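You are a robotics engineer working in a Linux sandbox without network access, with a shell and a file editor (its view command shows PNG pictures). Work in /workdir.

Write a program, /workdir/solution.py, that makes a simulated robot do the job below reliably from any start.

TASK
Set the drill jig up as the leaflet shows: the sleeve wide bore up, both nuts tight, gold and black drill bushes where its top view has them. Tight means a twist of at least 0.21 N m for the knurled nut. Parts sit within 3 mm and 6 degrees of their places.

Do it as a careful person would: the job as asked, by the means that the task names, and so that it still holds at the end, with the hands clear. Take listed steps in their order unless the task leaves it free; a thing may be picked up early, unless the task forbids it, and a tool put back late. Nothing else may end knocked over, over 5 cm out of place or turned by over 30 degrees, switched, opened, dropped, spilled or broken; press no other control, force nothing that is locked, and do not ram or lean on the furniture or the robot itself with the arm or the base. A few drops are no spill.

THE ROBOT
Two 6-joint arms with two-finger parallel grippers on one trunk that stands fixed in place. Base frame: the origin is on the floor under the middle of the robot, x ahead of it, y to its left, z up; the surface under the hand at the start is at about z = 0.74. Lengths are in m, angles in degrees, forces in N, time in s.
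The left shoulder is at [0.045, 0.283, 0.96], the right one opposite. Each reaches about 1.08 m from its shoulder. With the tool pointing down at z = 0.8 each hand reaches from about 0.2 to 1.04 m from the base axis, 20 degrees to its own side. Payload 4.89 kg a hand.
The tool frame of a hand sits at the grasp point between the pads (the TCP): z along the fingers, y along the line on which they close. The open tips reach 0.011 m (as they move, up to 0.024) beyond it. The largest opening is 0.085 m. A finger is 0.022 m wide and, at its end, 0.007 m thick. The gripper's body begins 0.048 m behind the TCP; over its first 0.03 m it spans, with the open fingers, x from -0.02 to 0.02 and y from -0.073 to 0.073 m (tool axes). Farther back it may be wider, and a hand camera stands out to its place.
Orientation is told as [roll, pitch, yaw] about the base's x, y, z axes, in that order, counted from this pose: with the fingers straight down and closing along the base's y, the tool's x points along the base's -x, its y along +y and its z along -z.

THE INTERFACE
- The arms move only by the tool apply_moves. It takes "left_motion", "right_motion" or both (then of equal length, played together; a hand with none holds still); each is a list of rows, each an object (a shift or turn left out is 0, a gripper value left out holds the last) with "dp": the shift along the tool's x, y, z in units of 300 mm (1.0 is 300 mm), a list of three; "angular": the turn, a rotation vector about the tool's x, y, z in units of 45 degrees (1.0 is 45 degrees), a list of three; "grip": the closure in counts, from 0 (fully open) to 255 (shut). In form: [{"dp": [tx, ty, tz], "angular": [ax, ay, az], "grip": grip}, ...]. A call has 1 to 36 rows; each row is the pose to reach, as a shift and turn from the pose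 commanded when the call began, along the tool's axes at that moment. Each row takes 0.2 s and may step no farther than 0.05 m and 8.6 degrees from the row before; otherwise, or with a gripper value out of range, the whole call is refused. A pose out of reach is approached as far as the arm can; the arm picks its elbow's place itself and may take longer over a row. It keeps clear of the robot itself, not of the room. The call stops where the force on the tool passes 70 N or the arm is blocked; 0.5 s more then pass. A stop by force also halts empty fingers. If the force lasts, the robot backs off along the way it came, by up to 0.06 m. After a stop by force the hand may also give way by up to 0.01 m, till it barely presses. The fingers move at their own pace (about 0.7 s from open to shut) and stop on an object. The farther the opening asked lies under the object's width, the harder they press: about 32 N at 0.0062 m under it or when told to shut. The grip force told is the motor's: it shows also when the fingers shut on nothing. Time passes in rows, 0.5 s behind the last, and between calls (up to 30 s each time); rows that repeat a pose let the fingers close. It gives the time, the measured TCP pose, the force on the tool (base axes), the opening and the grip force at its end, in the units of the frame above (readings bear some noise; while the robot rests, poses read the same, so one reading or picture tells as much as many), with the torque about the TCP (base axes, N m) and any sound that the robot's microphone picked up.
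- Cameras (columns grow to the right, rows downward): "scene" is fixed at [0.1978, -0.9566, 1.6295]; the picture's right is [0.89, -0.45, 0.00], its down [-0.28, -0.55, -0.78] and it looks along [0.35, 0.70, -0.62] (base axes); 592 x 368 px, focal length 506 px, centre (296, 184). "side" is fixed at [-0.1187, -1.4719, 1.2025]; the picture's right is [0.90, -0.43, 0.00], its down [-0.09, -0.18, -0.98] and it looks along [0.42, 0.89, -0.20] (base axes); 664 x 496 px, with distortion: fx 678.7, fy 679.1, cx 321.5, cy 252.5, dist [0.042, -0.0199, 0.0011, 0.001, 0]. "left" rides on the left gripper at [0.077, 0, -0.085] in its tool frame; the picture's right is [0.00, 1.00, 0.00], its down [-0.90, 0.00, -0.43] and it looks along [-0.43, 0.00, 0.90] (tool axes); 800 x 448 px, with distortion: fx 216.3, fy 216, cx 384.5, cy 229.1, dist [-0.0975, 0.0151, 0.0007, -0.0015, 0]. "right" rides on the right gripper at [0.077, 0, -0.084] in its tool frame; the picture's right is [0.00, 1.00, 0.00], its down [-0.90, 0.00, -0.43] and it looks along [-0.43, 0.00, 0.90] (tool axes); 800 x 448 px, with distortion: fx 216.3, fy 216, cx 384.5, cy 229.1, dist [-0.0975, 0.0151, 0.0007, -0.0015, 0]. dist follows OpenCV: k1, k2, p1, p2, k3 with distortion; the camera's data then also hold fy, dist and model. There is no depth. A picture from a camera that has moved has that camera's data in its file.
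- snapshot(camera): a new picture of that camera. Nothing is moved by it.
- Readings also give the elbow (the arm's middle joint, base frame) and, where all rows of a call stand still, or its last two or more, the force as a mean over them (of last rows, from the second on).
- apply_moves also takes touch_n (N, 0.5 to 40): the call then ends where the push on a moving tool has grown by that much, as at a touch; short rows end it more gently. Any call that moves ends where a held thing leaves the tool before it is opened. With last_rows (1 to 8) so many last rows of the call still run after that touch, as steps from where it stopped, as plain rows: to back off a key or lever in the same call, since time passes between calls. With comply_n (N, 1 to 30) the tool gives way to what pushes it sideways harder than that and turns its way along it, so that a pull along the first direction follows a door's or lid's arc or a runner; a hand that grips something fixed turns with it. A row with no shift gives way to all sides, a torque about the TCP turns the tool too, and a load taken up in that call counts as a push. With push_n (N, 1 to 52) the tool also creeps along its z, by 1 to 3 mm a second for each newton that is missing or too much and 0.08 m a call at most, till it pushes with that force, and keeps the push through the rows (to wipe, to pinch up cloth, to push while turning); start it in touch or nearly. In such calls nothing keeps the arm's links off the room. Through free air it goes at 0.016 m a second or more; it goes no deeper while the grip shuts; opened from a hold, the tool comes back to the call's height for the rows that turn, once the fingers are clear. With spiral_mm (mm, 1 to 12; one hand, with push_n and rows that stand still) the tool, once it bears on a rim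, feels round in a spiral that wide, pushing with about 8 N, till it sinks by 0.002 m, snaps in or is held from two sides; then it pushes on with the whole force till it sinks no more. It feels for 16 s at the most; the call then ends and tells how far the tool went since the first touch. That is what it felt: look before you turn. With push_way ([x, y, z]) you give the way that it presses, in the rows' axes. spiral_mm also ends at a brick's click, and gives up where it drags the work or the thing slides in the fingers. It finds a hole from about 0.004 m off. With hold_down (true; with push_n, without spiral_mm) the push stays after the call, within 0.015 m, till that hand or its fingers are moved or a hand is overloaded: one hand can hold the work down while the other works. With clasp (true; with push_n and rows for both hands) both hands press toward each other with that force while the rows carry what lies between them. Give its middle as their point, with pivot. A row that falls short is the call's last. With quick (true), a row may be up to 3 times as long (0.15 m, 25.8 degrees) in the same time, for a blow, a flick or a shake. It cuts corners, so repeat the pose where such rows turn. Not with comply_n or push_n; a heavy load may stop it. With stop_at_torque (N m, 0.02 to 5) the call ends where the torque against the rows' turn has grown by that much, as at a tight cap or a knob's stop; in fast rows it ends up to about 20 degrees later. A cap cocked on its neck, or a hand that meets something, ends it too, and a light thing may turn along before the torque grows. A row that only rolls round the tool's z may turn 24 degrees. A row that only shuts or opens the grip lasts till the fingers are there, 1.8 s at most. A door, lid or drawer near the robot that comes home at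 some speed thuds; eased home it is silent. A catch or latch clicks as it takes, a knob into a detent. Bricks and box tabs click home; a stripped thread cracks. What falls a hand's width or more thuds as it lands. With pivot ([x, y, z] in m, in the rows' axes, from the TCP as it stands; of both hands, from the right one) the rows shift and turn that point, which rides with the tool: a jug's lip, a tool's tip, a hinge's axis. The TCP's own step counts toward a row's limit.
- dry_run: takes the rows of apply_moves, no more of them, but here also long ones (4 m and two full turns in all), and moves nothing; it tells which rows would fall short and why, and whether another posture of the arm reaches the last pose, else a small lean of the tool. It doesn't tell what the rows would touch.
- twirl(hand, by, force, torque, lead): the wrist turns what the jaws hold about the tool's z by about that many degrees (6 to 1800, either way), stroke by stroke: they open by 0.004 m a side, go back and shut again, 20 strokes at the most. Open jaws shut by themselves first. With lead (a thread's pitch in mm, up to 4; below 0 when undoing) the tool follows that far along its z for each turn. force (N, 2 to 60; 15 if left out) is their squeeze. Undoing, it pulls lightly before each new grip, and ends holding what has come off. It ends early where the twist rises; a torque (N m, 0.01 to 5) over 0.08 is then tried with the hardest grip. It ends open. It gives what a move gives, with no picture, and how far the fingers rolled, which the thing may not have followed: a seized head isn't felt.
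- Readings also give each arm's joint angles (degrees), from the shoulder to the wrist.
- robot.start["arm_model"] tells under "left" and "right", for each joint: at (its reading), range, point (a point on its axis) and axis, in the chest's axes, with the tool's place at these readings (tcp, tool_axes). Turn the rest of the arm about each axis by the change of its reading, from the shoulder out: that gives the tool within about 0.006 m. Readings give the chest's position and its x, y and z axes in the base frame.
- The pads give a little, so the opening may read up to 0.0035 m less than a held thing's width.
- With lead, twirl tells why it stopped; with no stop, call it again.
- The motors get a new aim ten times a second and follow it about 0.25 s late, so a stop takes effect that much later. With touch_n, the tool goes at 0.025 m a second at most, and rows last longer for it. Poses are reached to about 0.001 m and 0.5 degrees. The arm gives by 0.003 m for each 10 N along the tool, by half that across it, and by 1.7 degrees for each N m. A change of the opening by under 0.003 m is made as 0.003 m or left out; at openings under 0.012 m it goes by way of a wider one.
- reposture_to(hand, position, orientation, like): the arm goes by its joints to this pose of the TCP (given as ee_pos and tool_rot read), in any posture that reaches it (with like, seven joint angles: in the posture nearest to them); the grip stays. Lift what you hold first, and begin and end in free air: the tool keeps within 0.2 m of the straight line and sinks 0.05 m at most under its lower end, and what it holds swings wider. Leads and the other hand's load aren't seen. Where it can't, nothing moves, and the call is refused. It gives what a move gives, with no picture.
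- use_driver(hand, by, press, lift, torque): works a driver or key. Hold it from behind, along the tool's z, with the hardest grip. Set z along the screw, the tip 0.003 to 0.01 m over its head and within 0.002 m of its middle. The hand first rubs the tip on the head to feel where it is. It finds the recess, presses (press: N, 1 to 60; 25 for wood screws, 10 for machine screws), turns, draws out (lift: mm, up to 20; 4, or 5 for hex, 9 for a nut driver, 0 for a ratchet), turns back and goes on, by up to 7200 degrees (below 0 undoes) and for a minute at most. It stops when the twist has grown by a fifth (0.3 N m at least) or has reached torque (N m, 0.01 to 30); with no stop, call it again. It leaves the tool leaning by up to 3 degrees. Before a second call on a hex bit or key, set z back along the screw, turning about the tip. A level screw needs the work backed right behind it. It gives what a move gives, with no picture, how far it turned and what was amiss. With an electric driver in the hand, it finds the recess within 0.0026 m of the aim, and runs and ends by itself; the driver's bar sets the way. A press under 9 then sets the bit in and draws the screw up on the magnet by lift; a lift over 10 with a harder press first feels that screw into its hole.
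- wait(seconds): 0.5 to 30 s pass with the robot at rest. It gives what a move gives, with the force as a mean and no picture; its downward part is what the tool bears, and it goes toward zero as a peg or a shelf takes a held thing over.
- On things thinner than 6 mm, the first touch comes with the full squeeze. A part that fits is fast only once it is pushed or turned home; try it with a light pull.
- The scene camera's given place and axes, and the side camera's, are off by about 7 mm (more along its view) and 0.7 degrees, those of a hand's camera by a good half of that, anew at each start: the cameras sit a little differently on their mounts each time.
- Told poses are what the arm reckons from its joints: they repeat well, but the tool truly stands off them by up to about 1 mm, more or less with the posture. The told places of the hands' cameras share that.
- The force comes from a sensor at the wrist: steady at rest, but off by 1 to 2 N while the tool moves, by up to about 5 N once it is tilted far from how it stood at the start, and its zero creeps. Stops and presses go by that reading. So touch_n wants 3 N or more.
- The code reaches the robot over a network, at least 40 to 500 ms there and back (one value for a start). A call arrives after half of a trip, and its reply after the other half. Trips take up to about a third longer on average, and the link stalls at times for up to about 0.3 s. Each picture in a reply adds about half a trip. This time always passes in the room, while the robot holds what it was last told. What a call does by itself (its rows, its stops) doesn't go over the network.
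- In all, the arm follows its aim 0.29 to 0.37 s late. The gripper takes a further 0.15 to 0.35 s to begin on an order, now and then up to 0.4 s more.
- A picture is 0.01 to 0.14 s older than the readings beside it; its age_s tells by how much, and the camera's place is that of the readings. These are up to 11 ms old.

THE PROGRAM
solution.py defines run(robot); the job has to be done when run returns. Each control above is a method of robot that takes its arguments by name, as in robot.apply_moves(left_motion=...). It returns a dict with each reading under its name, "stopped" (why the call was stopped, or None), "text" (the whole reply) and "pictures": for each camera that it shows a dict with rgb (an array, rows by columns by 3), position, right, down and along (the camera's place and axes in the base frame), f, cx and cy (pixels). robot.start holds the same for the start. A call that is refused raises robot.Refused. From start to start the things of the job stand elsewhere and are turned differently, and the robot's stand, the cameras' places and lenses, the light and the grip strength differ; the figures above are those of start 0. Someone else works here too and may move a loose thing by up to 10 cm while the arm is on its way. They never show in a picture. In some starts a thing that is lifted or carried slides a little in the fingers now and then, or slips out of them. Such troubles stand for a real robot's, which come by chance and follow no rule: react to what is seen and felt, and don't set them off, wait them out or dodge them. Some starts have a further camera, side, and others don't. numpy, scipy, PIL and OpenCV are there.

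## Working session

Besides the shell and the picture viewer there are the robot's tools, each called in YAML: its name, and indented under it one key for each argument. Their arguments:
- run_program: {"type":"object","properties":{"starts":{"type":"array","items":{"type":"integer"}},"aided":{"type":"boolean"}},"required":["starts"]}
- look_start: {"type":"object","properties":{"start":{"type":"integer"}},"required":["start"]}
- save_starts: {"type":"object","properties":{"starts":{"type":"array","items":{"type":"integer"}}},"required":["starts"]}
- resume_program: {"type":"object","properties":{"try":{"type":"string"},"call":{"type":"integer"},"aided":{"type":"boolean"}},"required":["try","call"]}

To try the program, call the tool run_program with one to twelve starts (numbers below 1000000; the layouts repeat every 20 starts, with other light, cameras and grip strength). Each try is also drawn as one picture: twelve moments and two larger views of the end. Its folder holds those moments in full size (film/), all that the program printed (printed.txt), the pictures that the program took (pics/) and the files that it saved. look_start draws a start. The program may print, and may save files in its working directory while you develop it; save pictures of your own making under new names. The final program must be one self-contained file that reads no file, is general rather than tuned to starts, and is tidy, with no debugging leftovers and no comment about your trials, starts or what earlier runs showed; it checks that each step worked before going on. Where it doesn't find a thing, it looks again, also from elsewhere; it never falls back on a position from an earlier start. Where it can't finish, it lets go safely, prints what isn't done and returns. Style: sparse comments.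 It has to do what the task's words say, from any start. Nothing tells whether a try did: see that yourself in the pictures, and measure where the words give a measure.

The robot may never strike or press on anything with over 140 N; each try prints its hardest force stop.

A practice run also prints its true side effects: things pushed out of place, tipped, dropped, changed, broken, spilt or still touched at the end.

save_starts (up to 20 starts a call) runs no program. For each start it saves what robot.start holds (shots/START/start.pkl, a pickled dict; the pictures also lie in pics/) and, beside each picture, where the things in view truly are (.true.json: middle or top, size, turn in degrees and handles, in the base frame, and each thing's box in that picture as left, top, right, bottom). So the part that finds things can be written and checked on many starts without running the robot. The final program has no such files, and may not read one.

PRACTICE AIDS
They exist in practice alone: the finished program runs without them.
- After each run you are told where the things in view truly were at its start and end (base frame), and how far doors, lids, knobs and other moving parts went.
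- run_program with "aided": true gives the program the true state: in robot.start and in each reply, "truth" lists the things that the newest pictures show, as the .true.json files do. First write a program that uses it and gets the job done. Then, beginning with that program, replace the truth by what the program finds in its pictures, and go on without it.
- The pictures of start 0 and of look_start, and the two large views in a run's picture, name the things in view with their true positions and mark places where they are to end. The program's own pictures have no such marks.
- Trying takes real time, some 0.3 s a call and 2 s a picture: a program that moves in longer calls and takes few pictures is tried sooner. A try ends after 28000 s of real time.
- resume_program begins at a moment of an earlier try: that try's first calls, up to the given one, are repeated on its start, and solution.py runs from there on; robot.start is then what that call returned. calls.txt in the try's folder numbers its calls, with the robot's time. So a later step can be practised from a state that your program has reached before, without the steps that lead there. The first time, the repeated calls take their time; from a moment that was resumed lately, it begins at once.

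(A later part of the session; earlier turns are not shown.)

```bash
cd /workdir; cat src/d_arm.py
```

```text
# ---------------------------------------------------------------- the arms

FINGERS_DOWN = np.diag([-1.0, 1.0, -1.0])
WIDE_OPEN = 0.085


def tool_axes(pose):
    return Rotation.from_euler('xyz', pose[3:], degrees=True).as_matrix() @ FINGERS_DOWN


def tool_pose(tcp, axes):
    return np.r_[tcp, Rotation.from_matrix(axes @ FINGERS_DOWN).as_euler('xyz', degrees=True)]


def shifted(pose, shift):
    return pose + np.r_[shift, 0, 0, 0]


def drawn_back(pose, length):
    return shifted(pose, -length * tool_axes(pose)[:, 2])


def closure(width):
    return int(np.clip(round((WIDE_OPEN - width) / 0.000333), 0, 255))


@cache
def hand_skin(width):
    """Points on the gripper and its camera, in the tool's axes."""
    gap, tip = width / 2 / MM, tip_reach(width) / MM
    widest = 62 + 0.28 * gap
    finger = [(22, gap, gap + 8, tip - 38, tip, 5), (28, gap, gap + 31, tip - 60, tip - 39, 9),
              (40, gap / 2 + 4, (gap + 31 + widest) / 2, tip - 78, tip - 60, 10)]
    boxes = [(Solid((wide, outer - inner), back, front, at=(0, side * (inner + outer) / 2)), step)
             for wide, inner, outer, back, front, step in finger for side in SIGNS]
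    boxes += [(Solid((40, 2 * widest), -90, -52), 11), (Solid((80, 80), -215, -88), 20),
              (Solid((66, 60), -130, -79, at=(69, 0)), 12), (Solid((30, 44), -130, -78, at=(-45, 0)), 12)]
    return np.vstack([box.skin(step * MM) for box, step in boxes])


class Linkage:
    """The arm's joints, to tell what it reaches and where its links then are."""

    def __init__(self, model, start):
        chest, axes = np.array(start['chest position']), np.array(start['chest axes']).T
        self.at, self.range = np.radians(model['at']), np.radians(model['range'])
        self.points, self.axes = np.array(model['point']) @ axes.T + chest, np.array(model['axis']) @ axes.T
        self.tcp, self.tool = axes @ model['tcp'] + chest, axes @ np.array(model['tool_axes']).T

    def forward(self, joints):
        rotation, shift, points, axes = np.eye(3), np.zeros(3), [], []
        for point, axis, angle in zip(self.points, self.axes, joints - self.at):
            points.append(rotation @ point + shift)
            axes.append(rotation @ axis)
            rotation = turn(axes[-1] * angle) @ rotation
            shift = points[-1] - rotation @ point
        return np.array(points), np.array(axes), rotation @ self.tcp + shift, rotation @ self.tool

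    def links(self, pose):
        """Points along the forearm and wrist with the tool at this pose; None if it is out of easy reach."""
        joints, wanted = self.at.copy(), tool_axes(pose)
        for _ in range(40):
            points, axes, tcp, tool = self.forward(joints)
            error = np.r_[pose[:3] - tcp, 0.3 * cv2.Rodrigues(wanted @ tool.T)[0].ravel()]
            if norm(error) < 0.002:
                break
            jacobian = np.c_[np.cross(axes, tcp - points), 0.3 * axes].T
            change = jacobian.T @ np.linalg.solve(jacobian @ jacobian.T + 2e-4 * np.eye(6), error)
            joints += change / max(1, np.abs(change).max() / 0.3)
        else:
            return None
        slack = np.minimum(joints - self.range[:, 0], self.range[:, 1] - joints)[np.ptp(self.range, axis=1) > 0]
        if slack.min() < np.radians(8) or abs(np.sin(joints[5])) < 0.35:
            return None
        return np.vstack([np.linspace(a, b, 5) for a, b in zip(points[3:-1], points[4:])])


class Hand:
    def __init__(self, robot, side, scene):
        self.robot, self.side, self.scene = robot, side, scene
        self.outward = 1 if side == 'left' else -1
        self.linkage = Linkage(robot.start['arm_model'][side], robot.start)
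        self.reading, self.camera = robot.start, Camera()
        self.part = self.hold = None  # the part in the fingers, and its place in the tool's axes
        self.jig = None  # the jig's base as this arm reckons it
        self.parked = False

    def read(self, name):
        return np.array(self.reading[f'{self.side}_{name}'], float)

    @property
    def width(self):
        return round(float(self.read('width')), 3)

    @property
    def pose(self):
        pose = np.r_[self.read('ee_pos'), self.read('tool_rot')]
        change = self.read('joint angles') - np.degrees(self.linkage.at)
        yaw = self.robot.start[self.side + '_tool_rot'][2] + (change * self.linkage.axes[:, 2])[[0, -1]].sum()
        pose[5] += 360 * round((yaw - pose[5]) / 360)
        return pose

    def carried(self, pose):
        axes = tool_axes(pose)
        return Thing(self.hold.kind, pose[:3] + axes @ self.hold.centre, axes @ self.hold.axes)

    def rows(self, poses, grip=None):
        now = self.pose
        axes = tool_axes(now)
        return [{'dp': (axes.T @ (pose - now)[:3] / 0.3).tolist(),
                 'angular': (Rotation.from_matrix(axes.T @ tool_axes(pose)).as_rotvec(degrees=True) / 45).tolist(),
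                 **({} if grip is None else {'grip': grip})} for pose in poses]

    def note(self, reply):
        """Takes in a reply. Raises Trouble if the part has left the fingers."""
        self.reading, self.parked = reply, False
        if self.part and ('left the tool' in (reply['stopped'] or '') or self.width < self.part.kind.width - 0.005):
            part, self.part = self.part, None
            part.centre = self.carried(self.pose).centre
            raise Trouble(f'the {part.kind.name} slipped from the fingers')
        return reply['stopped']

    def move(self, *way, step=0.045, grip=None, **options):
        """Goes straight from pose to pose; step may be given for each. Returns why it stopped, if it did."""
        poses = [self.pose]
        for goal, length in zip(way, np.broadcast_to(step, len(way))):
            change = goal - poses[-1]
            count = int(np.ceil(max(norm(change[:3]) / length, norm(change[3:]) / 7.5, 1)))
            poses += list(np.linspace(poses[-1], goal, count + 1)[1:])
        poses = poses[1:]
        while poses:
            stop = self.note(self.robot.apply_moves(**{self.side + '_motion': self.rows(poses[:36], grip)}, **options))
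            if stop:
                return stop
            poses = poses[36:]
            if poses and norm((poses[0] - self.pose)[:3]) > 0.049:
                return 'the arm fell short'
        return None

    def go(self, *way, **options):
        """A move through free air."""
        stop = self.move(*way, **options)
        if stop or norm((self.pose - way[-1])[:3]) > 0.012:
            raise Trouble(f'the {self.side} arm did not get there: {stop or "out of reach"}')

    def settle(self, pose, tolerance=0.35 * MM):
        for _ in range(3):
            error = self.pose - pose
            if norm(error[:2]) < tolerance and abs(error[2]) < 2 * tolerance and np.abs(error[3:]).max() < 0.35:
                break
            self.go(pose, pose)

    def set_fingers(self, grip):
        self.move(self.pose, grip=grip)

    def look(self):
        picture = self.robot.snapshot(camera=self.side)['pictures'][self.side]
        pose = self.pose
        return View(picture, self.camera, (pose[:3], tool_axes(pose)), self.width, self.scene)

    def gaps(self, pose, width, things, load=None):
        """The hand's least distance from each solid nearby, from the table and from the walls."""
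        points = hand_skin(round(width, 3)) @ tool_axes(pose).T + pose[:3]
        if load:
            points = np.vstack([points, load.skin[::3]])
        gaps = list(self.scene.walls(points).min(1))
        for thing in things:
            near = points[norm(points - thing.centre, axis=1) < thing.kind.reach + 0.025]
            if len(near):
                local = thing.local(near)
                gaps += [solid.distance(local).min() for solid in thing.kind.solids]
        return np.array(gaps)

    def reaches(self, pose):
        links = self.linkage.links(pose)
        if links is None:
            return False
        return min(self.scene.walls(links).min(), *(thing.distance(links).min() for thing in self.scene.things())) > 0.075

    def can_follow(self, *way):
        """Asks the robot itself, which also knows its own body."""
        if not all(self.reaches(pose) for pose in way):
            return False
        over = shifted(way[0], 0.1 * UP)
        reply = self.robot.dry_run(**{self.side + '_motion': self.rows([(self.pose + over) / 2, over, *way])})
        return not any('fall short' in key for key in reply)

    def travel(self, goal, opening=None):
        """Goes to a pose over the top of everything in the way; with a part, no higher than it has to."""
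        start, things = self.pose, self.scene.things()
        width = max(self.width, opening or 0)
        count = int(max(norm((goal - start)[:2]) / 0.025, norm((goal - start)[3:]) / 7.5)) + 2
        way = np.linspace(start, goal, count)
        if self.part:
            way[1:-1, 2] = min(start[2], goal[2])
        for pose in way:
            for _ in range(60):
                gaps = self.gaps(pose, width, things, self.part and self.carried(pose))
                if gaps[0] > 0.045 and np.all(gaps[4:] > 0.016):
                    break
                pose[2] += 0.008
        need = maximum_filter(way[:, 2], 3)
        way[:, 2] = np.minimum(np.maximum.accumulate(need), np.maximum.accumulate(need[::-1])[::-1])
        if way[0, 2] > start[2] + 0.004 and start[2] < self.scene.level + 0.2:
            self.go(way[0], step=0.03)
        way = way[1:] if self.part else np.vstack([way[2:-1:2], way[-1]])
        self.go(*way, goal, goal, step=0.03 if self.part else 0.045, grip=None if opening is None else closure(opening))

    def aim(self, eye, yaw=0.0, pitch=0.0):
        """The pose that puts the camera at a place."""
        pose = np.r_[eye, 0, pitch, yaw]
        return shifted(pose, -tool_axes(pose) @ [0.077, 0, -0.085])

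    def view_from(self, pose):
        """A picture from this pose, or from a little higher; None if there is no room."""
        for _ in range(4):
            if self.gaps(pose, WIDE_OPEN, self.scene.things()).min() > 0.014:
                if not self.reaches(pose):
                    return None
                self.travel(pose, WIDE_OPEN)
                return self.look()
            pose = shifted(pose, 0.02 * UP)
        return None

    def park(self):
        if not self.parked:
            self.travel(np.array([0.36, self.outward * 0.33, 1.34, 0, 0, 0]), WIDE_OPEN)
            self.parked = True
```

```bash
cd /workdir; cat dev/t1.py; echo ------; cat dev/t2.py; echo ------; cat dev/dbg.py; echo ------; cat dev/v12.py; echo -----; cat solution.py; echo ----; cat dev/lib1.py; ls runs runs/006_start6
```

```text
import pickle,sys,time
from sol import *
from cam import truth
R0=np.diag([-1.,1,-1])
class Tab:
    def __init__(s,b): s.b=b
    def bare(s): return grid(np.linspace(s.b[0]-.2,s.b[0]+.15,20),np.linspace(s.b[1]-.55,s.b[1]+.55,50),.74)
def mkview(r,lens,tab):
    side,p=list(r['pictures'].items())[0]; rep=r['rep']
    tool=(np.array(rep[side+'_ee_pos']),Rotation.from_euler('xyz',rep[side+'_tool_rot'],degrees=True).as_matrix()@R0)
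    v=View(p,lens[side],tool,rep[side+'_width'],tab); v.side=side; return v
def load(s):
    T=truth(s); log=pickle.load(open(f'../runs/006_start{s}/log.pkl','rb'))
    b=T['drill jig base'][0]['centre'] if 'drill jig base' in T else {6:(0.437,0.06),15:(0.537,-0.04)}[s]
    return T,log,b
if __name__=='__main__':
  for s in (6,12,13,15,16,17):
    T,log,b=load(s); lens={'left':np.zeros(10),'right':np.zeros(10)}
    t0=time.time(); V=[(t,mkview(r,lens,Tab(b))) for t,r in log if t in('survey','cal')]; t1=time.time()
    base,sc=find_slab(BASE,[v for t,v in V if t=='survey'],(.3,-.3),(.9,.3),.74); t2=time.time()
    print(s,b[:2],np.round(base.centre,4),round(sc,2),round(t1-t0,1),round(t2-t1,1))
    for side in('right','left'):
        vs=[v for t,v in V if v.side==side]; vs=vs[2:]
        f,sh=fit_edges(base,vs,[.01,.01,.005,0,0,.05],(7,5,3,2,1.5),calibrate=True)
        tz=[r[side+'_ee_pos'] for t,r in log if t=='touch'][side=='left']
        print('  ',side,np.round((f.centre-[b[0],b[1],.752])*1e3,2),round(np.degrees(np.arctan2(f.axes[1,0],f.axes[0,0])),2),round(sh,2),'touch',round((tz[2]-.0242-.781)*1e3,2),np.round(lens[side]/LENS_SPREAD,2),round(time.time()-t2,1))
    if s==16:
        ims=[]
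        for i in (2,4,10):
            v=V[i][1]; m=v.maps; f=lambda a,b,c:((np.dstack([m[a],m[b],m[c]])+1)*127).astype(np.uint8)
            ims.append(np.hstack([(v.rgb*(.5+.5*v.clear[...,None])+[0,0,60]*(1-v.clear[...,None])).astype(np.uint8),f('gold','steel','black'),f('wood','green','blue')]))
        cv2.imwrite('m.png',cv2.resize(np.vstack(ims)[...,::-1],None,fx=.8,fy=.8,interpolation=cv2.INTER_AREA))
------
from t1 import *
NAME={'sleeve':'undrilled steel sleeve','pillar':'guide pillar','spacer':'spacer','washer':'thick washer','nut':'knurled nut','gold bush':'drill bush','black bush':'drill bush','holder':'jig parts holder','plate':'jig plate'}
def cmp(th,T):
    c=np.array([t['centre'] for t in T[NAME[th.kind.name]]]); d=th.centre-c; d=d[np.argmin(norm(d,axis=1))]
    return f"{th.kind.name} {np.round(d*1e3,1).tolist()} tilt {th.tilt:.0f} q {getattr(th,'quality',0):.2f}"
def setup(s):
    T,log,b=load(s); lens={'left':np.zeros(10),'right':np.zeros(10)}
    S=Scene()
    mk=lambda:[(t,mkview(r,lens,S)) for t,r in log if t in('survey','cal')]
    V=mk(); S.base,sc=find_slab(BASE,[v for t,v in V if t=='survey'],(.3,-.3),(.9,.3),.74)
    for side in('right','left'):
        S.base,sh=fit_edges(S.base,[v for t,v in V if v.side==side][2:],[.01,.01,0,0,0,.05],(7,5,3,2,1.5),calibrate=True)
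    S.survey_room([v for t,v in V if t=='survey'])
    V=mk(); return T,S,V,b
if __name__=='__main__':
  for s in map(int,sys.argv[1:]):
    T,S,V,b=setup(s); vs=[v for t,v in V if t=='survey']
    print('==',s,np.round((S.base.centre[:2]-b[:2])*1e3,2),np.round(S.low-b[:2],3),np.round(S.high-b[:2],3),'leaflet',np.round(S.leaflet.centre[:2]-b[:2],3),round(np.degrees(np.arctan2(-S.leaflet.axes[0,1],S.leaflet.axes[1,1])),1),[(np.round(np.array(t['centre'][:2])-b[:2],3),t['yaw']+90) for t in T.get('leaflet',[])])
    t0=time.time(); out=[]
    for kind in (HOLDER,PLATE):
        th,sc=find_slab(kind,vs,S.low,(b[0]+.2,S.high[1]),.74); th,sh=fit_edges(th,vs,[.01,.01,0,0,0,.1],(4,2,1.5)); th.quality=sc; out.append(cmp(th,T)+f' share {sh:.2f}')
        if kind is HOLDER: S.holder=th
        else: S.loose.append(th)
    t1=time.time(); F=S.scan(vs,S.low,S.high)
    print(round(t1-t0,1),round(time.time()-t1,1),len(F),' | '.join(out+[cmp(f,T) for f in F]))
------
from sol import *
def strip(th,views,others=(),n=6,size=130):
    out=[]
    vs=sorted([v for v in views if v.sample(v.clear,th.centre[None])[0]>.1],key=lambda v:norm(v.pose()[0]-th.centre))[:n]
    for v in vs:
        c=v.project(th.centre[None])[0]; h=max(14,1.5*np.abs(v.project(th.skin)-c).max()); k=size/(2*h)
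        M=np.array([[k,0,size/2-k*c[0]],[0,k,size/2-k*c[1]]])
        a=cv2.warpAffine(v.rgb,M,(size,size),flags=cv2.INTER_CUBIC).clip(0,255).astype(np.uint8)
        b=np.dstack([(cv2.warpAffine(v.maps[th.kind.material],M,(size,size))+1)*110]*3).astype(np.uint8)
        m=Match(th,[v],others)
        for _,p,w in m.samples:
            for q in (v.project(th.world(p))-c)*k+size/2:
                if 0<=q[0]<size-1 and 0<=q[1]<size-1: b[int(round(q[1])),int(round(q[0]))]=(255,0,0)
        for q in (v.project(th.world(th.kind.outline[0]))-c)*k+size/2:
            if 0<=q[0]<size-1 and 0<=q[1]<size-1: a[int(round(q[1])),int(round(q[0]))]=(0,255,255)
        cv2.putText(b,f'{m.quality():.2f}',(2,10),0,.35,(0,255,0)); cv2.putText(a,th.kind.name,(2,10),0,.35,(0,255,0))
        out+=[a,b]
    out+=[np.zeros((size,size,3),np.uint8)]*(2*n-len(out))
    return np.hstack(out)
def save(rows,f='/workdir/dev/m.png'): cv2.imwrite(f,np.vstack(rows)[...,::-1])
------
from t2 import *
ims=[]
for s in (6,12,13,15,16,17):
    T,S,V,b=setup(s); rows=[]; gr=[]
    for t,v in V:
        sm=cv2.GaussianBlur(v.rgb,(0,0),.7); bare=S.bare(); seen=v.sample(v.clear,bare)>.99; w=np.median(v.sample(sm,bare)[seen],0)
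        for P,L in [(S.base.world(compass(12)*.012+[0,0,.029]),rows),(S.base.world(compass(12)*.004+[.07,.03,.012]),gr)]+[(np.r_[o['centre'][:2],.759]+compass(12)*.0095,rows) for o in T['knurled nut']]:
            if v.sample(v.clear,P).min()>.9:
                r,g,bl=np.log((np.median(v.sample(sm,P),0)+8)/(w+8)); u,vv=r-g,bl-g; L.append((.81*vv-.58*u,.81*u+.58*vv,g))
    for n,r in (('steel',rows),('green',gr)): r=np.array(r); print(s,n,'cool',np.round(np.percentile(r[:,0],[0,10,50,100]),2),'tint',np.round(np.percentile(r[:,1],[0,10,50,90,100]),2),'L',np.round(np.percentile(r[:,2],[0,50,100]),2))
    if s in(12,13,16):
        for i in (0,7,4):
            v=V[i][1]; im=v.rgb.astype(np.uint8).copy(); P=S.leaflet.world(LEAFLET.body.skin(.01)); e=S.leaflet.local(P); P=P[(np.abs(e[:,1])>.209)|(e[:,0]<.001)|(e[:,0]>.299)]
            for q in v.project(P): cv2.circle(im,tuple(np.round(q).astype(int)),1,(255,0,0),-1)
            ims.append(cv2.resize(cv2.rotate(im,1),None,fx=.75,fy=.75))
cv2.imwrite('m.png',np.vstack([np.hstack(ims[i:i+3]) for i in range(0,9,3)])[...,::-1])
-----
import numpy as np, pickle, cv2
from scipy.spatial.transform import Rotation as Rot
R0=np.diag([-1.,1,-1])
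def rot_of(rpy): return Rot.from_euler('xyz',rpy,degrees=True).as_matrix()@R0
def tip(w): return 0.011+np.sqrt(0.0575**2-(w/2-0.0055)**2)-0.044
def cnt(w): return int(round((0.0851-w)/0.000333))
class Arm:
    def __init__(s,robot,side,log):
        s.r=robot; s.side=side; s.last=robot.start; s.log=log
    @property
    def q(s): return np.r_[s.last[s.side+'_ee_pos'],s.last[s.side+'_tool_rot']]
    def rows(s,*way,step=0.045,grip=None):
        q0=s.q; R=rot_of(q0[3:]); a=q0; rows=[]
        for b in way:
            b=np.r_[b,a[len(b):]]
            n=int(max(1,np.ceil(np.linalg.norm(b[:3]-a[:3])/step),np.ceil(np.linalg.norm(b[3:]-a[3:])/8)))
            for k in range(1,n+1):
                q=a+(b-a)*k/n
                rows.append({'dp':list(R.T@(q[:3]-q0[:3])/0.3),'angular':list(Rot.from_matrix(R.T@rot_of(q[3:])).as_rotvec(degrees=True)/45)})
                if grip is not None: rows[-1]['grip']=int(grip)
            a=b
        return rows
    def go(s,*way,step=0.045,grip=None,**kw):
        rep=s.r.apply_moves(**{s.side+'_motion':s.rows(*(way or [s.q]),step=step,grip=grip)},**kw)
        s.last=rep
        if rep['stopped']: print('stopped',rep['stopped'])
        return rep
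    def look(s,x,y,z,yaw,tag,pitch=0):
        p=np.array([x,y,z])-rot_of([0,pitch,yaw])@[0.077,0,-0.085]
        q=np.r_[p,0,pitch,yaw]; s.go(q,q); s.snap(tag)
    def snap(s,tag):
        r=s.r.snapshot(camera=s.side); r['rep']=s.last; s.log.append((tag,r))
    def show(s,tag):
        r=s.last; d=s.side
        extra=[l for l in r['text'].split('\n') if not l.startswith(('left_','right_','chest','t:','left joints','right joints','stopped in'))]
        print(tag,r['t'],r[d+'_ee_pos'],r[d+'_tool_rot'],'F',r[d+'_force'],'T',r[d+'_torque'],'w',r[d+'_width'],r[d+'_grasp_force'],extra)
def run(robot):
    T={}
    for t in robot.start['truth']:
        T.setdefault(t['name'],[]).append(t)
    if 'drill jig base' in T: bx,by=T['drill jig base'][0]['centre'][:2]
    else: bx,by=(0.437,0.06) if T['jig plate'][0]['centre'][1]>0.4 else (0.537,-0.04)
    log=[('start',robot.start)]
    R=Arm(robot,'right',log); L=Arm(robot,'left',log)
    L.go([0.36,0.33,1.12])
    for A,s in ((R,-1),(L,1)):
        A.look(bx+0.06,by+s*0.32,1.01,0,'survey')
        A.look(bx-0.17,by+s*0.32,1.01,0,'survey')
        A.look(bx-0.17,by+s*0.09,1.01,0,'survey')
        A.look(bx+0.06,by+s*0.09,1.01,0,'survey')
        A.look(bx,by+0.03,0.945,-90,'cal')
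        A.look(bx-0.07,by,0.945,0,'cal')
        A.look(bx,by-0.03,0.945,90,'cal')
        A.go([bx,by,0.86],[bx,by,0.812],grip=235)
        A.go([bx,by,0.795],step=0.001,touch_n=4); A.show('touch'); log.append(('touch',A.last))
        A.go([bx,by,0.93],[0.36,s*0.33,1.12,0,0,0],grip=0)
    print(robot.dry_run(left_motion=L.rows([0.6,0.1,0.9,0,45,100]))['text'])
    r=robot.dry_run(left_motion=L.rows([1.3,0.1,0.9,0,0,0])); print({k:v for k,v in r.items() if k!='truth'})
    pickle.dump(log,open('log.pkl','wb'))
----
import numpy as np, pickle, cv2
from scipy.spatial.transform import Rotation as Rot
R0=np.diag([-1.,1,-1])
def rot_of(rpy): return Rot.from_euler('xyz',rpy,degrees=True).as_matrix()@R0
def tip(w): return 0.011+np.sqrt(0.0575**2-(w/2-0.0055)**2)-0.044
def cnt(w): return int(round((0.0851-w)/0.000333))
class Arm:
    def __init__(s,robot,side,log):
        s.r=robot; s.side=side; s.last=robot.start; s.log=log
    @property
    def q(s): return np.r_[s.last[s.side+'_ee_pos'],s.last[s.side+'_tool_rot']]
    def rows(s,*way,step=0.045,grip=None):
        q0=s.q; R=rot_of(q0[3:]); a=q0; rows=[]
        for b in way:
            b=np.r_[b,a[len(b):]]
            n=int(max(1,np.ceil(np.linalg.norm(b[:3]-a[:3])/step),np.ceil(np.linalg.norm(b[3:]-a[3:])/8)))
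            for k in range(1,n+1):
                q=a+(b-a)*k/n
                rows.append({'dp':list(R.T@(q[:3]-q0[:3])/0.3),'angular':list(Rot.from_matrix(R.T@rot_of(q[3:])).as_rotvec(degrees=True)/45)})
                if grip is not None: rows[-1]['grip']=int(grip)
            a=b
        return rows
    def go(s,*way,step=0.045,grip=None,**kw):
        rep=s.r.apply_moves(**{s.side+'_motion':s.rows(*(way or [s.q]),step=step,grip=grip)},**kw)
        s.last=rep
        if rep['stopped']: print('stopped',rep['stopped'])
        return rep
    def look(s,x,y,z,yaw,tag,pitch=0):
        p=np.array([x,y,z])-rot_of([0,pitch,yaw])@[0.077,0,-0.085]
        q=np.r_[p,0,pitch,yaw]; s.go(q,q); s.snap(tag)
    def snap(s,tag):
        r=s.r.snapshot(camera=s.side); r['rep']=s.last; s.log.append((tag,r))
    def show(s,tag):
        r=s.last; d=s.side
        extra=[l for l in r['text'].split('\n') if not l.startswith(('left_','right_','chest','t:','left joints','right joints','stopped in'))]
        print(tag,r['t'],r[d+'_ee_pos'],r[d+'_tool_rot'],'F',r[d+'_force'],'T',r[d+'_torque'],'w',r[d+'_width'],r[d+'_grasp_force'],extra)
runs:
002_start0
003_start0
004_start0
005_start0
006_start12
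006_start13
006_start15
006_start16
006_start17
006_start6

runs/006_start6:
calls.txt
film
film.png
log.pkl
pics
printed.txt
solution.py
```

View /workdir/start0/pics/000_scene.png

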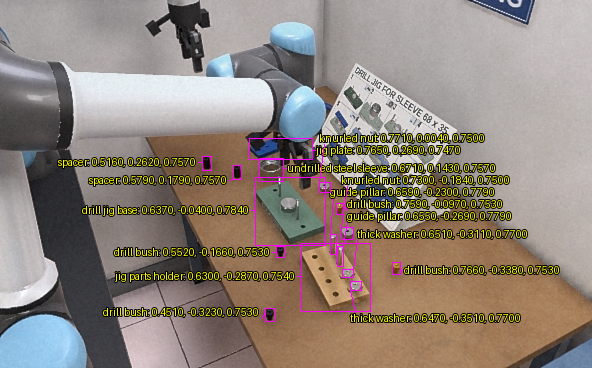

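```bash
cd /workdir; sed -n '38,200p' runs/005_start0/solution.py; echo; cut -c1-220 runs/005_start0/printed.txt | head -90
```

```text
            e=np.array(p)-A.last[A.side+'_ee_pos']; print('   err',np.round(e*1e3,1))
            if np.linalg.norm(e[:2])<0.00025: break
            A.go(A.p+e,hold=1)
    def pick(A,tag,x,y,ztip,w,yaw,open_=0.014):
        z=ztip+tip(w)
        A.go([x,y,0.92],[0,0,yaw],grip=cnt(min(0.085,w+open_)))
        fine(A,[x,y,z+0.04]); snap(A,tag+' before')
        A.go(A.p-[0,0,0.04],step=0.004,touch_n=6); show(A,tag+' down')
        A.go(grip=255); show(A,tag+' grip'); snap(A,tag+' gripped')
        A.go([A.p[0],A.p[1],0.92],step=0.02,hold=2); show(A,tag+' lifted')
        return z
    def put(A,tag,x,y,z0,z1,yaw,w,open_=0.008):
        A.go([x,y,0.92],[0,0,yaw])
        fine(A,[x,y,z0+0.004]); snap(A,tag+' hover')
        d=z0+0.004-z1+0.002
        r=A.go(A.p-[0,0,d],step=max(0.001,d/35),touch_n=6); show(A,tag+' touch (want %.4f rim %.4f)'%(z1,z0))
        if r[A.side+'_ee_pos'][2]>z1+0.002:
            r=A.go(hold=3,push_n=12,spiral_mm=3); A.sync(r); show(A,tag+' spiral')
        return r
    def release(A,tag,w,open_=0.008):
        A.go(grip=cnt(w+open_)); show(A,tag+' open')
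        A.go([A.p[0],A.p[1],0.92],step=0.02); snap(A,tag+' done')
    bx,by=0.6369,-0.0402; B=0.764
    R.go([0.4,-0.35,1.1])
    z=pick(L,'sleeve',0.6714,0.1427,0.755,0.068,-60,0.017); off=z-0.74
    put(L,'sleeve',bx,by,0.781+off,B+off,-90,0.068); release(L,'sleeve',0.068,0.017)
    L.go([0.4,0.3,1.1],[0,0,0])
    a=np.radians(-96.37); H=lambda u,v:(0.6298+u*np.cos(a)-v*np.sin(a),-0.2872+u*np.sin(a)+v*np.cos(a))
    for s,u in ((1,-0.06),(-1,-0.02)):
        z=pick(R,'pillar',*H(u,0.0225),0.790,0.012,90-6.37); off=z-0.745
        put(R,'pillar',bx,by+s*0.083,B+off,0.744+off,90,0.012); release(R,'pillar',0.012)
    R.go([0.4,-0.35,1.1],[0,0,0])
    for s,(x,y) in ((-1,(0.5157,0.262)),(1,(0.579,0.179))):
        z=pick(L,'spacer',x,y,0.757,0.022,-30); off=z-0.74
        put(L,'spacer',bx,by+s*0.052,0.829+off,0.80+off,-90,0.022)
        L.go([L.p[0],L.p[1],B+off-0.002],step=0.0012,touch_n=6); show(L,'spacer seat want %.4f'%(B+off))
        release(L,'spacer',0.022)
    z=pick(L,'plate',0.765,0.2687,0.742,0.058,6.6,0.02); off=z-0.74
    put(L,'plate',bx,by,0.829+off,0.799+off,-90,0.058); release(L,'plate',0.058,0.012)
    L.go([0.4,0.3,1.1],[0,0,0])
    for s,u in ((1,0.022),(-1,0.062)):
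        z=pick(R,'washer',*H(u,0.0235),0.7675,0.023,-6.37,0.008); off=z-0.768
        put(R,'washer',bx,by+s*0.052,0.829+off,0.8145+off,90,0.023); release(R,'washer',0.023)
    for s,(x,y) in ((1,(0.73,-0.184)),(-1,(0.771,0.004))):
        z=pick(R,'nut',x,y,0.746,0.030,45 if s>0 else 0); off=z-0.74
        R.go([bx,by+s*0.052,0.92],[0,0,60]); fine(R,[bx,by+s*0.052,0.833+off]); snap(R,'nut hover')
        R.go(R.p-[0,0,0.016],step=0.0007,touch_n=4); show(R,'nut touch, rim %.4f'%(0.829+off))
        for k in range(4):
            r=robot.twirl(hand='right',by=1080,force=15,torque=0.3,lead=1.25); R.sync(r); R.last=r; show(R,'twirl')
            if 'twist' in r['text']: break
        R.go([R.p[0],R.p[1],0.92],step=0.02); snap(R,'nut done')
    for (x,y),(u,v) in zip(((0.759,-0.097),(0.766,-0.338),(0.451,-0.323),(0.552,-0.166)),((1,-1),(-1,1),(1,1),(-1,-1))):
        z=pick(R,'bush',x,y,0.756,0.019,0); off=z-0.74
        put(R,'bush',bx+u*0.019,by+v*0.019,0.813+off,0.799+off,90,0.019); release(R,'bush',0.019,0.006)
    R.go([bx+0.04,by,0.9],[0,0,0]); snap(R,'end')
    R.go([bx-0.07,by,0.86],[0,-20,0]); snap(R,'end')

   err [ 0.3  0.1 -0.2]
   err [ 0.4  0.1 -0.3]
stopped stopped in row 10 (left hand): the force on the tool changed by as much as was asked; the commanded pose now lies on the row's line, as far along as the tool got
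sleeve down 11.8 [0.6723, 0.1426, 0.785] [0.4, 0.0, -59.9] F [-1.3, 1.3, 1.7] T [-0.03, -0.12, 0.04] w 0.0856 0.5 ["stopped in row 10 (left hand): the force on the tool changed by as much as was asked; the commanded pose
sleeve grip 13.9 [0.6719, 0.1431, 0.7844] [-0.1, 0.0, -60.1] F [-0.2, 0.4, -0.9] T [-0.07, -0.05, 0.0] w 0.0 25.2 []
sleeve lifted 16.9 [0.6728, 0.1433, 0.9192] [-0.1, 0.0, -60.1] F [0.0, 0.4, -1.0] T [-0.06, -0.01, 0.01] w 0.0 24.9 []
   err [ 0.5 -0.3  0. ]
   err [-0.2  0.2 -0.1]
stopped stopped in row 17 (left hand): the force on the tool changed by as much as was asked; the commanded pose now lies on the row's line, as far along as the tool got
sleeve touch (want 0.7959 rim 0.8129) 27.5 [0.6364, -0.0401, 0.8047] [-0.6, -0.3, -90.0] F [0.1, -0.1, 1.0] T [0.0, 0.0, 0.01] w 0.0 24.5 ["stopped in row 17 (left hand): the force on the tool changed by as much as was a
sleeve spiral 44.9 [0.6402, -0.0398, 0.8047] [-0.5, 0.1, -89.6] F [-2.0, 4.3, 6.0] T [-0.08, -0.01, 0.02] w 0.0 21.6 ['the left tool went since the first touch: [0.0038, 0.0004, 0.0]']
sleeve open 47.4 [0.64, -0.04, 0.8044] [-0.5, 0.0, -89.6] F [-0.9, 0.8, -0.3] T [-0.12, -0.12, 0.0] w 0.0848 0.0 []
   err [ 0.7 -0.3 -0.3]
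   err [ 0.   0.3 -0.2]
pillar down 63.4 [0.6591, -0.2299, 0.8144] [0.0, 0.1, 83.6] F [-0.4, 1.0, 0.6] T [-0.15, -0.06, 0.01] w 0.0259 0.1 []
pillar grip 64.8 [0.659, -0.2299, 0.8146] [0.0, 0.1, 83.6] F [-0.6, 1.0, 0.8] T [-0.15, -0.06, 0.0] w 0.012 31.7 []
pillar lifted 67.7 [0.6586, -0.2298, 0.9205] [0.0, 0.1, 83.6] F [0.1, 0.6, -0.1] T [-0.08, 0.01, -0.01] w 0.012 31.9 []
   err [-0.3 -0.4 -0.1]
   err [ 0.2  0.4 -0. ]
stopped stopped in row 26 (right hand): the force on the tool changed by as much as was asked; the commanded pose now lies on the row's line, as far along as the tool got
pillar touch (want 0.8135 rim 0.8335) 80.2 [0.6369, 0.0426, 0.8175] [-0.2, 0.0, 89.8] F [-0.4, 0.6, 0.5] T [-0.08, -0.12, 0.01] w 0.012 31.5 ["stopped in row 26 (right hand): the force on the tool changed by as much as w
pillar spiral 97.6 [0.6372, 0.0409, 0.8164] [-0.3, 0.3, 88.7] F [0.1, -0.9, 6.8] T [-0.14, -0.03, 0.01] w 0.0115 32.0 ['the right tool went since the first touch: [0.0002, -0.0017, -0.0012]']
pillar open 99.5 [0.6372, 0.0409, 0.8164] [-0.3, 0.3, 88.7] F [-0.1, 0.5, 0.1] T [-0.08, -0.01, 0.0] w 0.0195 0.1 []
   err [-6.1 -0.7  5.1]
   err [-0.8  0.1 -0.3]
pillar down 113.4 [0.6533, -0.2696, 0.814] [0.3, -0.1, 84.7] F [-0.6, 0.2, 0.3] T [-0.03, -0.09, 0.02] w 0.0256 0.0 []
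pillar grip 114.9 [0.6536, -0.2695, 0.8142] [0.1, -0.1, 84.7] F [0.8, 0.0, 0.7] T [-0.01, -0.14, 0.02] w 0.012 32.0 []
pillar lifted 117.7 [0.6546, -0.27, 0.9148] [0.3, -0.1, 84.7] F [0.1, 0.4, -1.3] T [-0.06, 0.01, 0.0] w 0.012 32.2 []
   err [-3.6 -0.3  4.1]
   err [0.1 0.3 0.2]
stopped stopped in row 25 (right hand): the force on the tool changed by as much as was asked; the commanded pose now lies on the row's line, as far along as the tool got
pillar touch (want 0.8135 rim 0.8335) 129.5 [0.637, -0.123, 0.8175] [0.1, -0.1, 91.2] F [0.6, 0.0, 1.0] T [-0.03, -0.03, 0.0] w 0.0115 31.7 ["stopped in row 25 (right hand): the force on the tool changed by as much as wa
stopped stopped in row 4 (right hand): it sank and bears again, or is held from two sides; the commanded pose is now the measured one
pillar spiral 140.9 [0.6373, -0.1254, 0.8168] [0.0, -1.2, 91.1] F [0.2, 0.7, 0.5] T [-0.08, 0.05, -0.01] w 0.0115 31.9 ['the right tool went since the first touch: [0.0005, -0.0026, -0.0006]', 'stopped in row 4 (right ha
pillar open 142.3 [0.6373, -0.1255, 0.8168] [0.0, -1.2, 91.1] F [0.4, 0.5, -0.1] T [-0.07, 0.06, 0.0] w 0.0195 0.0 []
   err [-4.7  0.   4.9]
   err [ 1.2 -0.7 -0.3]
spacer down 159.3 [0.516, 0.2622, 0.7812] [-0.4, -0.5, -30.5] F [-0.1, 0.7, -0.4] T [-0.12, -0.04, 0.02] w 0.036 0.1 []
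spacer grip 160.9 [0.516, 0.2622, 0.7814] [-0.4, -0.6, -30.5] F [0.2, 0.7, -0.3] T [-0.11, -0.02, 0.02] w 0.0216 31.8 []
spacer lifted 163.9 [0.5152, 0.262, 0.9153] [-0.4, -0.5, -30.5] F [-0.2, 0.6, -1.5] T [-0.09, -0.04, 0.02] w 0.0216 32.1 []
   err [0.7 0.2 2.7]
   err [-0.2  0.9 -0.2]
stopped stopped in row 29 (left hand): the force on the tool changed by as much as was asked; the commanded pose now lies on the row's line, as far along as the tool got
spacer touch (want 0.8412 rim 0.8702) 177.5 [0.6364, -0.0923, 0.8485] [0.2, -0.4, -90.4] F [-0.1, -0.6, -1.2] T [-0.15, 0.03, -0.01] w 0.0216 31.7 ["stopped in row 29 (left hand): the force on the tool changed by as much
stopped stopped in row 4 (left hand): it sank and bears again, or is held from two sides; the commanded pose is now the measured one
spacer spiral 187.4 [0.6368, -0.0937, 0.8049] [0.1, 0.2, -90.3] F [-0.9, 1.1, 0.0] T [-0.16, -0.01, 0.01] w 0.0216 32.5 ['the left tool went since the first touch: [0.0, -0.0014, -0.0002]', 'stopped in row 4 (left hand):
spacer seat want 0.8052 188.6 [0.6368, -0.0937, 0.8049] [0.1, 0.2, -90.3] F [-0.8, 1.3, 3.7] T [-0.07, 0.03, 0.01] w 0.0216 31.6 []
spacer open 190.5 [0.6368, -0.0936, 0.8049] [0.1, 0.2, -90.3] F [0.3, 0.5, -0.5] T [-0.09, 0.03, 0.02] w 0.0296 0.1 []
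   err [-0.2  0.4 -0.1]
   err [-0.2  0.3 -0.2]
spacer down 202.8 [0.5787, 0.1798, 0.7812] [-0.1, 0.0, -29.8] F [-0.1, 0.4, 0.3] T [-0.09, -0.02, 0.01] w 0.0355 0.0 []
spacer grip 204.5 [0.5787, 0.1798, 0.7811] [-0.1, 0.0, -29.8] F [0.0, 0.5, 0.2] T [-0.09, -0.02, 0.02] w 0.0216 31.7 []
spacer lifted 207.5 [0.5787, 0.1797, 0.9197] [-0.1, 0.0, -29.8] F [0.0, 0.9, -1.3] T [-0.14, -0.01, 0.02] w 0.0216 31.9 []
   err [0.3 0.2 0.5]
   err [0.3 0.3 0.3]
stopped stopped in row 11 (left hand): the force on the tool changed by as much as was asked; the commanded pose now lies on the row's line, as far along as the tool got
spacer touch (want 0.8412 rim 0.8702) 217.2 [0.6374, 0.0125, 0.8679] [-0.2, -0.2, -90.0] F [-0.8, 0.6, -1.4] T [-0.06, -0.02, 0.03] w 0.0216 31.4 ["stopped in row 11 (left hand): the force on the tool changed by as much 
stopped stopped in row 4 (left hand): it sank and bears again, or is held from two sides; the commanded pose is now the measured one
spacer spiral 229.6 [0.6359, 0.0128, 0.8046] [0.7, 0.0, -90.3] F [0.5, 0.6, 0.3] T [-0.12, 0.04, 0.03] w 0.0216 31.9 ['the left tool went since the first touch: [-0.0014, 0.0004, -0.0002]', 'stopped in row 4 (left hand):
spacer seat want 0.8052 230.9 [0.6358, 0.0127, 0.8046] [0.7, 0.0, -90.3] F [0.0, 1.3, 2.3] T [-0.15, 0.03, 0.01] w 0.0216 31.7 []
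spacer open 232.3 [0.6359, 0.0124, 0.8026] [0.7, 0.0, -90.3] F [0.1, 0.7, 0.0] T [-0.13, 0.0, 0.02] w 0.0301 0.2 []
   err [-0.3  0.1  0.5]
   err [-0.3  0.1  0.3]
plate down 245.6 [0.7644, 0.2683, 0.7619] [-0.2, 0.1, 6.4] F [-0.6, 0.4, -0.1] T [-0.08, -0.09, 0.02] w 0.0787 0.1 []
plate grip 247.9 [0.7644, 0.2684, 0.7621] [-0.1, 0.0, 6.4] F [0.2, 0.9, -0.4] T [-0.19, -0.4, 0.05] w 0.0579 31.6 []
plate lifted 251.1 [0.7642, 0.2685, 0.9196] [-0.1, 0.1, 6.4] F [-0.6, 1.1, -4.5] T [-0.16, -0.1, 0.01] w 0.0579 32.1 []
stopped stopped in row 13 (left hand): the held thing left the tool; the commanded pose is now the measured one
   err [-0.1 -0.1  0.1]
plate touch (want 0.8205 rim 0.8505) 264.5 [0.6367, -0.0401, 0.8182] [0.0, -0.3, -89.9] F [-0.3, 0.6, 0.0] T [-0.1, -0.06, 0.01] w 0.0 18.5 []
plate open 266.4 [0.6367, -0.0401, 0.8182] [0.0, -0.3, -89.9] F [-0.2, 0.9, -0.1] T [-0.13, -0.04, 0.02] w 0.0701 0.1 []
   err [-0.1  0.9  0.3]
   err [ 0.3 -0.5 -0. ]
washer down 282.0 [0.6515, -0.3117, 0.7917] [0.1, -0.1, -6.1] F [0.1, 0.5, 0.4] T [-0.09, 0.0, 0.0] w 0.0307 0.0 []
washer grip 283.4 [0.6515, -0.3118, 0.7915] [0.1, -0.1, -6.6] F [0.1, -0.1, 0.2] T [0.01, 0.01, 0.0] w 0.0227 31.8 []
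washer lifted 286.5 [0.6506, -0.3117, 0.9191] [0.1, -0.1, -6.6] F [0.5, -0.4, 0.1] T [0.05, 0.06, 0.0] w 0.0227 31.8 []
   err [-0.2 -0.   0.4]
washer touch (want 0.8382 rim 0.8527) 296.8 [0.6372, 0.0116, 0.8361] [0.1, 0.0, 90.2] F [0.5, 0.3, 0.7] T [-0.04, 0.07, 0.01] w 0.0227 32.0 []
washer open 298.2 [0.6372, 0.0116, 0.8362] [0.1, 0.0, 90.2] F [0.1, 0.5, 1.1] T [-0.09, 0.01, 0.01] w 0.0317 0.1 []
   err [-0.2  0.3  0.3]
   err [-0.2  0.4  0.2]
washer down 311.4 [0.6454, -0.3511, 0.7916] [0.0, 0.3, -6.2] F [-0.1, 0.0, 0.5] T [-0.01, -0.02, 0.02] w 0.0317 0.1 []
washer grip 312.8 [0.6454, -0.3511, 0.7918] [0.0, 0.3, -6.2] F [0.2, 0.3, 0.7] T [-0.06, 0.03, 0.01] w 0.0227 32.5 []
washer lifted 315.8 [0.6462, -0.3511, 0.9199] [0.0, 0.3, -6.2] F [-0.2, 0.4, -0.3] T [-0.07, -0.03, -0.01] w 0.0227 32.2 []
   err [0.1 0.4 0.9]
   err [ 0.3  0.4 -0.1]
stopped stopped in row 10 (right hand): the force on the tool changed by as much as was asked; the commanded pose now lies on the row's line, as far along as the tool got
washer touch (want 0.8382 rim 0.8527) 326.3 [0.6373, -0.0921, 0.8514] [0.0, 0.0, 89.8] F [-0.1, 0.5, 0.3] T [-0.12, 0.02, 0.0] w 0.0227 31.9 ["stopped in row 10 (right hand): the force on the tool changed by as much as w
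stopped stopped in row 4 (right hand): it sank and bears again, or is held from two sides; the commanded pose is now the measured one
washer spiral 334.7 [0.6368, -0.0941, 0.8226] [-0.4, -0.9, 89.9] F [1.1, 2.5, 1.2] T [-0.17, 0.06, 0.0] w 0.0227 31.7 ['the right tool went since the first touch: [-0.0003, -0.0019, -0.0002]', 'stopped in row 4 (right ha
washer open 336.1 [0.6368, -0.0941, 0.8226] [-0.4, -0.9, 89.9] F [0.5, 1.2, 0.6] T [-0.17, 0.08, 0.0] w 0.0317 0.1 []
```

```bash
cd /workdir; cut -c1-1500 dev/summ.txt | head -60
```

```text
== 0 [0.5084, 0.2353, 1.0921] [0.5698, -0.2127, 1.018] [0.0, 0.0, 0.0] [0.0, 0.0, 0.0] [0.0001, 0.0, 0.9601] ['scene', 'right', 'left', 'side']
    drill bush [0.451, -0.323, 0.753] [0.019, 0.019, 0.026] -36.0 0 [0.74, 0.765]
    drill bush [0.552, -0.166, 0.753] [0.019, 0.019, 0.026] 8.0 0 [0.74, 0.765]
    drill bush [0.759, -0.097, 0.753] [0.019, 0.019, 0.026] -36.0 0 [0.74, 0.765]
    drill bush [0.766, -0.338, 0.753] [0.019, 0.019, 0.026] 105.0 0 [0.74, 0.765]
    drill jig base [0.637, -0.04, 0.784] [0.21, 0.1, 0.089] -90.0 0 [0.74, 0.829]
    guide pillar [0.655, -0.269, 0.779] [0.012, 0.012, 0.068] -96.0 0 [0.745, 0.813]
    guide pillar [0.659, -0.23, 0.779] [0.012, 0.012, 0.068] -96.0 0 [0.745, 0.813]
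    jig parts holder [0.63, -0.287, 0.754] [0.17, 0.095, 0.028] -96.0 0 [0.74, 0.768]
    jig plate [0.765, 0.269, 0.747] [0.198, 0.058, 0.014] -173.0 0 [0.74, 0.754]
    knurled nut [0.73, -0.184, 0.75] [0.03, 0.03, 0.019] 51.0 0 [0.74, 0.759]
    knurled nut [0.771, 0.004, 0.75] [0.03, 0.03, 0.019] -140.0 0 [0.74, 0.759]
    spacer [0.516, 0.262, 0.757] [0.022, 0.022, 0.035] 165.0 0 [0.74, 0.775]
    spacer [0.579, 0.179, 0.757] [0.022, 0.022, 0.035] -149.0 0 [0.74, 0.775]
    thick washer [0.647, -0.351, 0.77] [0.023, 0.023, 0.004] -96.0 0 [0.768, 0.772]
    thick washer [0.651, -0.311, 0.77] [0.023, 0.023, 0.004] -96.0 0 [0.768, 0.772]
    undrilled steel sleeve [0.671, 0.143, 0.757] [0.068, 0.068, 0.035] 25.0 0 [0.74, 0.775]
== 1 [0.5211, 0.2075, 1.0827] [0.604, -0.3703, 1.0288] [-0.1, 0.0, -0.1] [-0.2, -0.1, 0.1] [-0.0, -0.0, 0.9601] ['scene', 'right', 'left', 'side']
    drill bush [0.475, -0.354, 0.753] [0.019, 0.019, 0.026] 162.0 0 [0.74, 0.765]
    drill bush [0.641, -0.379, 0.753] [0.019, 0.019, 0.026] -105.0 0 [0.74, 0.765]
    drill bush [0.664, -0.47, 0.753] [0.019, 0.019, 0.026] -174.0 0 [0.74, 0.765]
    drill bush [0.856, -0.24, 0.753] [0.019, 0.019, 0.026] -60.0 0 [0.74, 0.765]
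    drill jig base [0.637, -0.04, 0.784] [0.21, 0.1, 0.089] -90.0 0 [0.74, 0.829]
    guide pillar [0.7, -0.244, 0.779] [0.012, 0.012, 0.068] -91.0 0 [0.745, 0.813]
    guide pillar [0.701, -0.204, 0.779] [0.012, 0.012, 0.068] -91.0 0 [0.745, 0.813]
    jig parts holder [0.677, -0.264, 0.754] [0.17, 0.095, 0.028] -91.0 0 [0.74, 0.768]
    jig plate [0.701, 0.199, 0.747] [0.198, 0.058, 0.014] -49.0 0 [0.74, 0.754]
    knurled nut [0.541, -0.343, 0.75] [0.03, 0.03, 0.019] 150.0 0 [0.74, 0.759]
    knurled nut [0.825, -0.458, 0.75] [0.03, 0.03, 0.019] -166.0 0 [0.74, 0.759]
    spacer [0.517, 0.202, 0.757] [0.022, 0.022, 0.035] 82.0 0 [0.74, 0.775]
    spacer [0.578, 0.322, 0.757] [0.022, 0.022, 0.035] -174.0 0 [0.74, 0.775]
    thick washer [0.7, -0.326, 0.77] [0.023, 0.023, 0.004] -91.0 0 [0.768, 0.772]
    thick washer [0.7, -0.286, 0.77] [0.023, 0.023, 0.004] -91.0 0 [0.768, 0.772]
    undrilled steel sleeve [0.476, 0.022, 0.757] [0.068, 0.068, 0.035] -42.0 0 [0.74, 0.775]
== 2 [0.6108, 0.2733, 1.0351] [0.5469, -0.124, 1.0107] [0.0, 0.0, 0.0] [0.0, 0.0, 0.0] [-0.0, -0.0001, 0.96] ['scene', 'right', 'left', 'side']
    drill bush [0.357, -0.05, 0.753] [0.019, 0.019, 0.026] 32.0 0 [0.74, 0.765]
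    drill bush [0.647, -0.077, 0.753] [0.019, 0.019, 0.026] -139.0 0 [0.74, 0.765]
    drill bush [0.649, 0.008, 0.753] [0.019, 0.019, 0.026] -49.0 0 [0.74, 0.765]
    drill bush [0.678, -0.262, 0.753] [0.019, 0.019, 0.026] 136.0 0 [0.74, 0.765]
    drill jig base [0.487, 0.01, 0.784] [0.21, 0.1, 0.089] -90.0 0 [0.74, 0.829]
    guide pillar [0.483, -0.236, 0.779] [0.012, 0.012, 0.068] -123.0 0 [0.745, 0.813]
    guide pillar [0.504, -0.203, 0.779] [0.012, 0.012, 0.068] -123.0 0 [0.745, 0.813]
    jig parts holder [0.453, -0.241, 0.754] [0.17, 0.095, 0.028] -123.0 0 [0.74, 0.768]
    jig plate [0.573, 0.369, 0.747] [0.198, 0.058, 0.014] 153.0 0 [0.74, 0.754]
    knurled nut [0.355, -0.421, 0.75] [0.03, 0.03, 0.019] -146.0 0 [0.74, 0.759]
    knurled nut [0.382, -0.003, 0.75] [0.03, 0.03, 0.019] 168.0 0 [0.74, 0.759]
    spacer [0.33, 0.096, 0.757] [0.022, 0.022, 0.035] 88.0 0 [0.74, 0.775]
    spacer [0.451, 0.168, 0.757] [0.022, 0.022, 0.035] -40.0 0 [0.74, 0.775]
    thick washer [0.439, -0.306, 0.77] [0.023, 0.023, 0.004] -123.0 0 [0.768, 0.772]
    thick washer [0.461, -0.272, 0.77] [0.023, 0.023, 0.004] -123.0 0 [0.768, 0.772]
    undrilled steel sleeve [0.341, 0.293, 0.757] [0.068, 0.068, 0.035] 110.0 0 [0.74, 0.775]
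== 3 [0.5503, 0.2909, 1.0025] [0.5309, -0.1792, 1.0688] [0.0, 0.0, 0.0] [0.0, 0.0, 0.0] [-0.0, -0.0001, 0.96] ['scene', 'right', 'left', 'side']
    drill bush [0.403, -0.244, 0.753] [0.019, 0.019, 0.026] 156.0 0 [0.74, 0.765]
    drill bush [0.429, -0.196, 0.753] [0.019, 0.019, 0.026] 61.0 0 [0.74, 0.765]
    drill bush [0.452, -0.138, 0.753] [0.019, 0.019, 0.026] -40.0 0 [0.74, 0.765]
    drill bush [0.588, -0.033, 0.753] [0.019, 0.019, 0.026] 86.0 0 [0.74, 0.765]
    drill jig base [0.487, 0.01, 0.784] [0.21, 0.1, 0.089] -90.0 0 [0.74, 0.829]
    guide pillar [0.549, -0.259, 0.779] [0.012, 0.012, 0.068] -97.0 0 [0.745, 0.813]
    guide pillar [0.554, -0.22, 0.779] [0.012, 0.012, 0.068] -97.0 0 [0.745, 0.813]
    jig parts holder [0.524, -0.277, 0.754] [0.17, 0.095, 0.028] -97.0 0 [0.74, 0.768]
```

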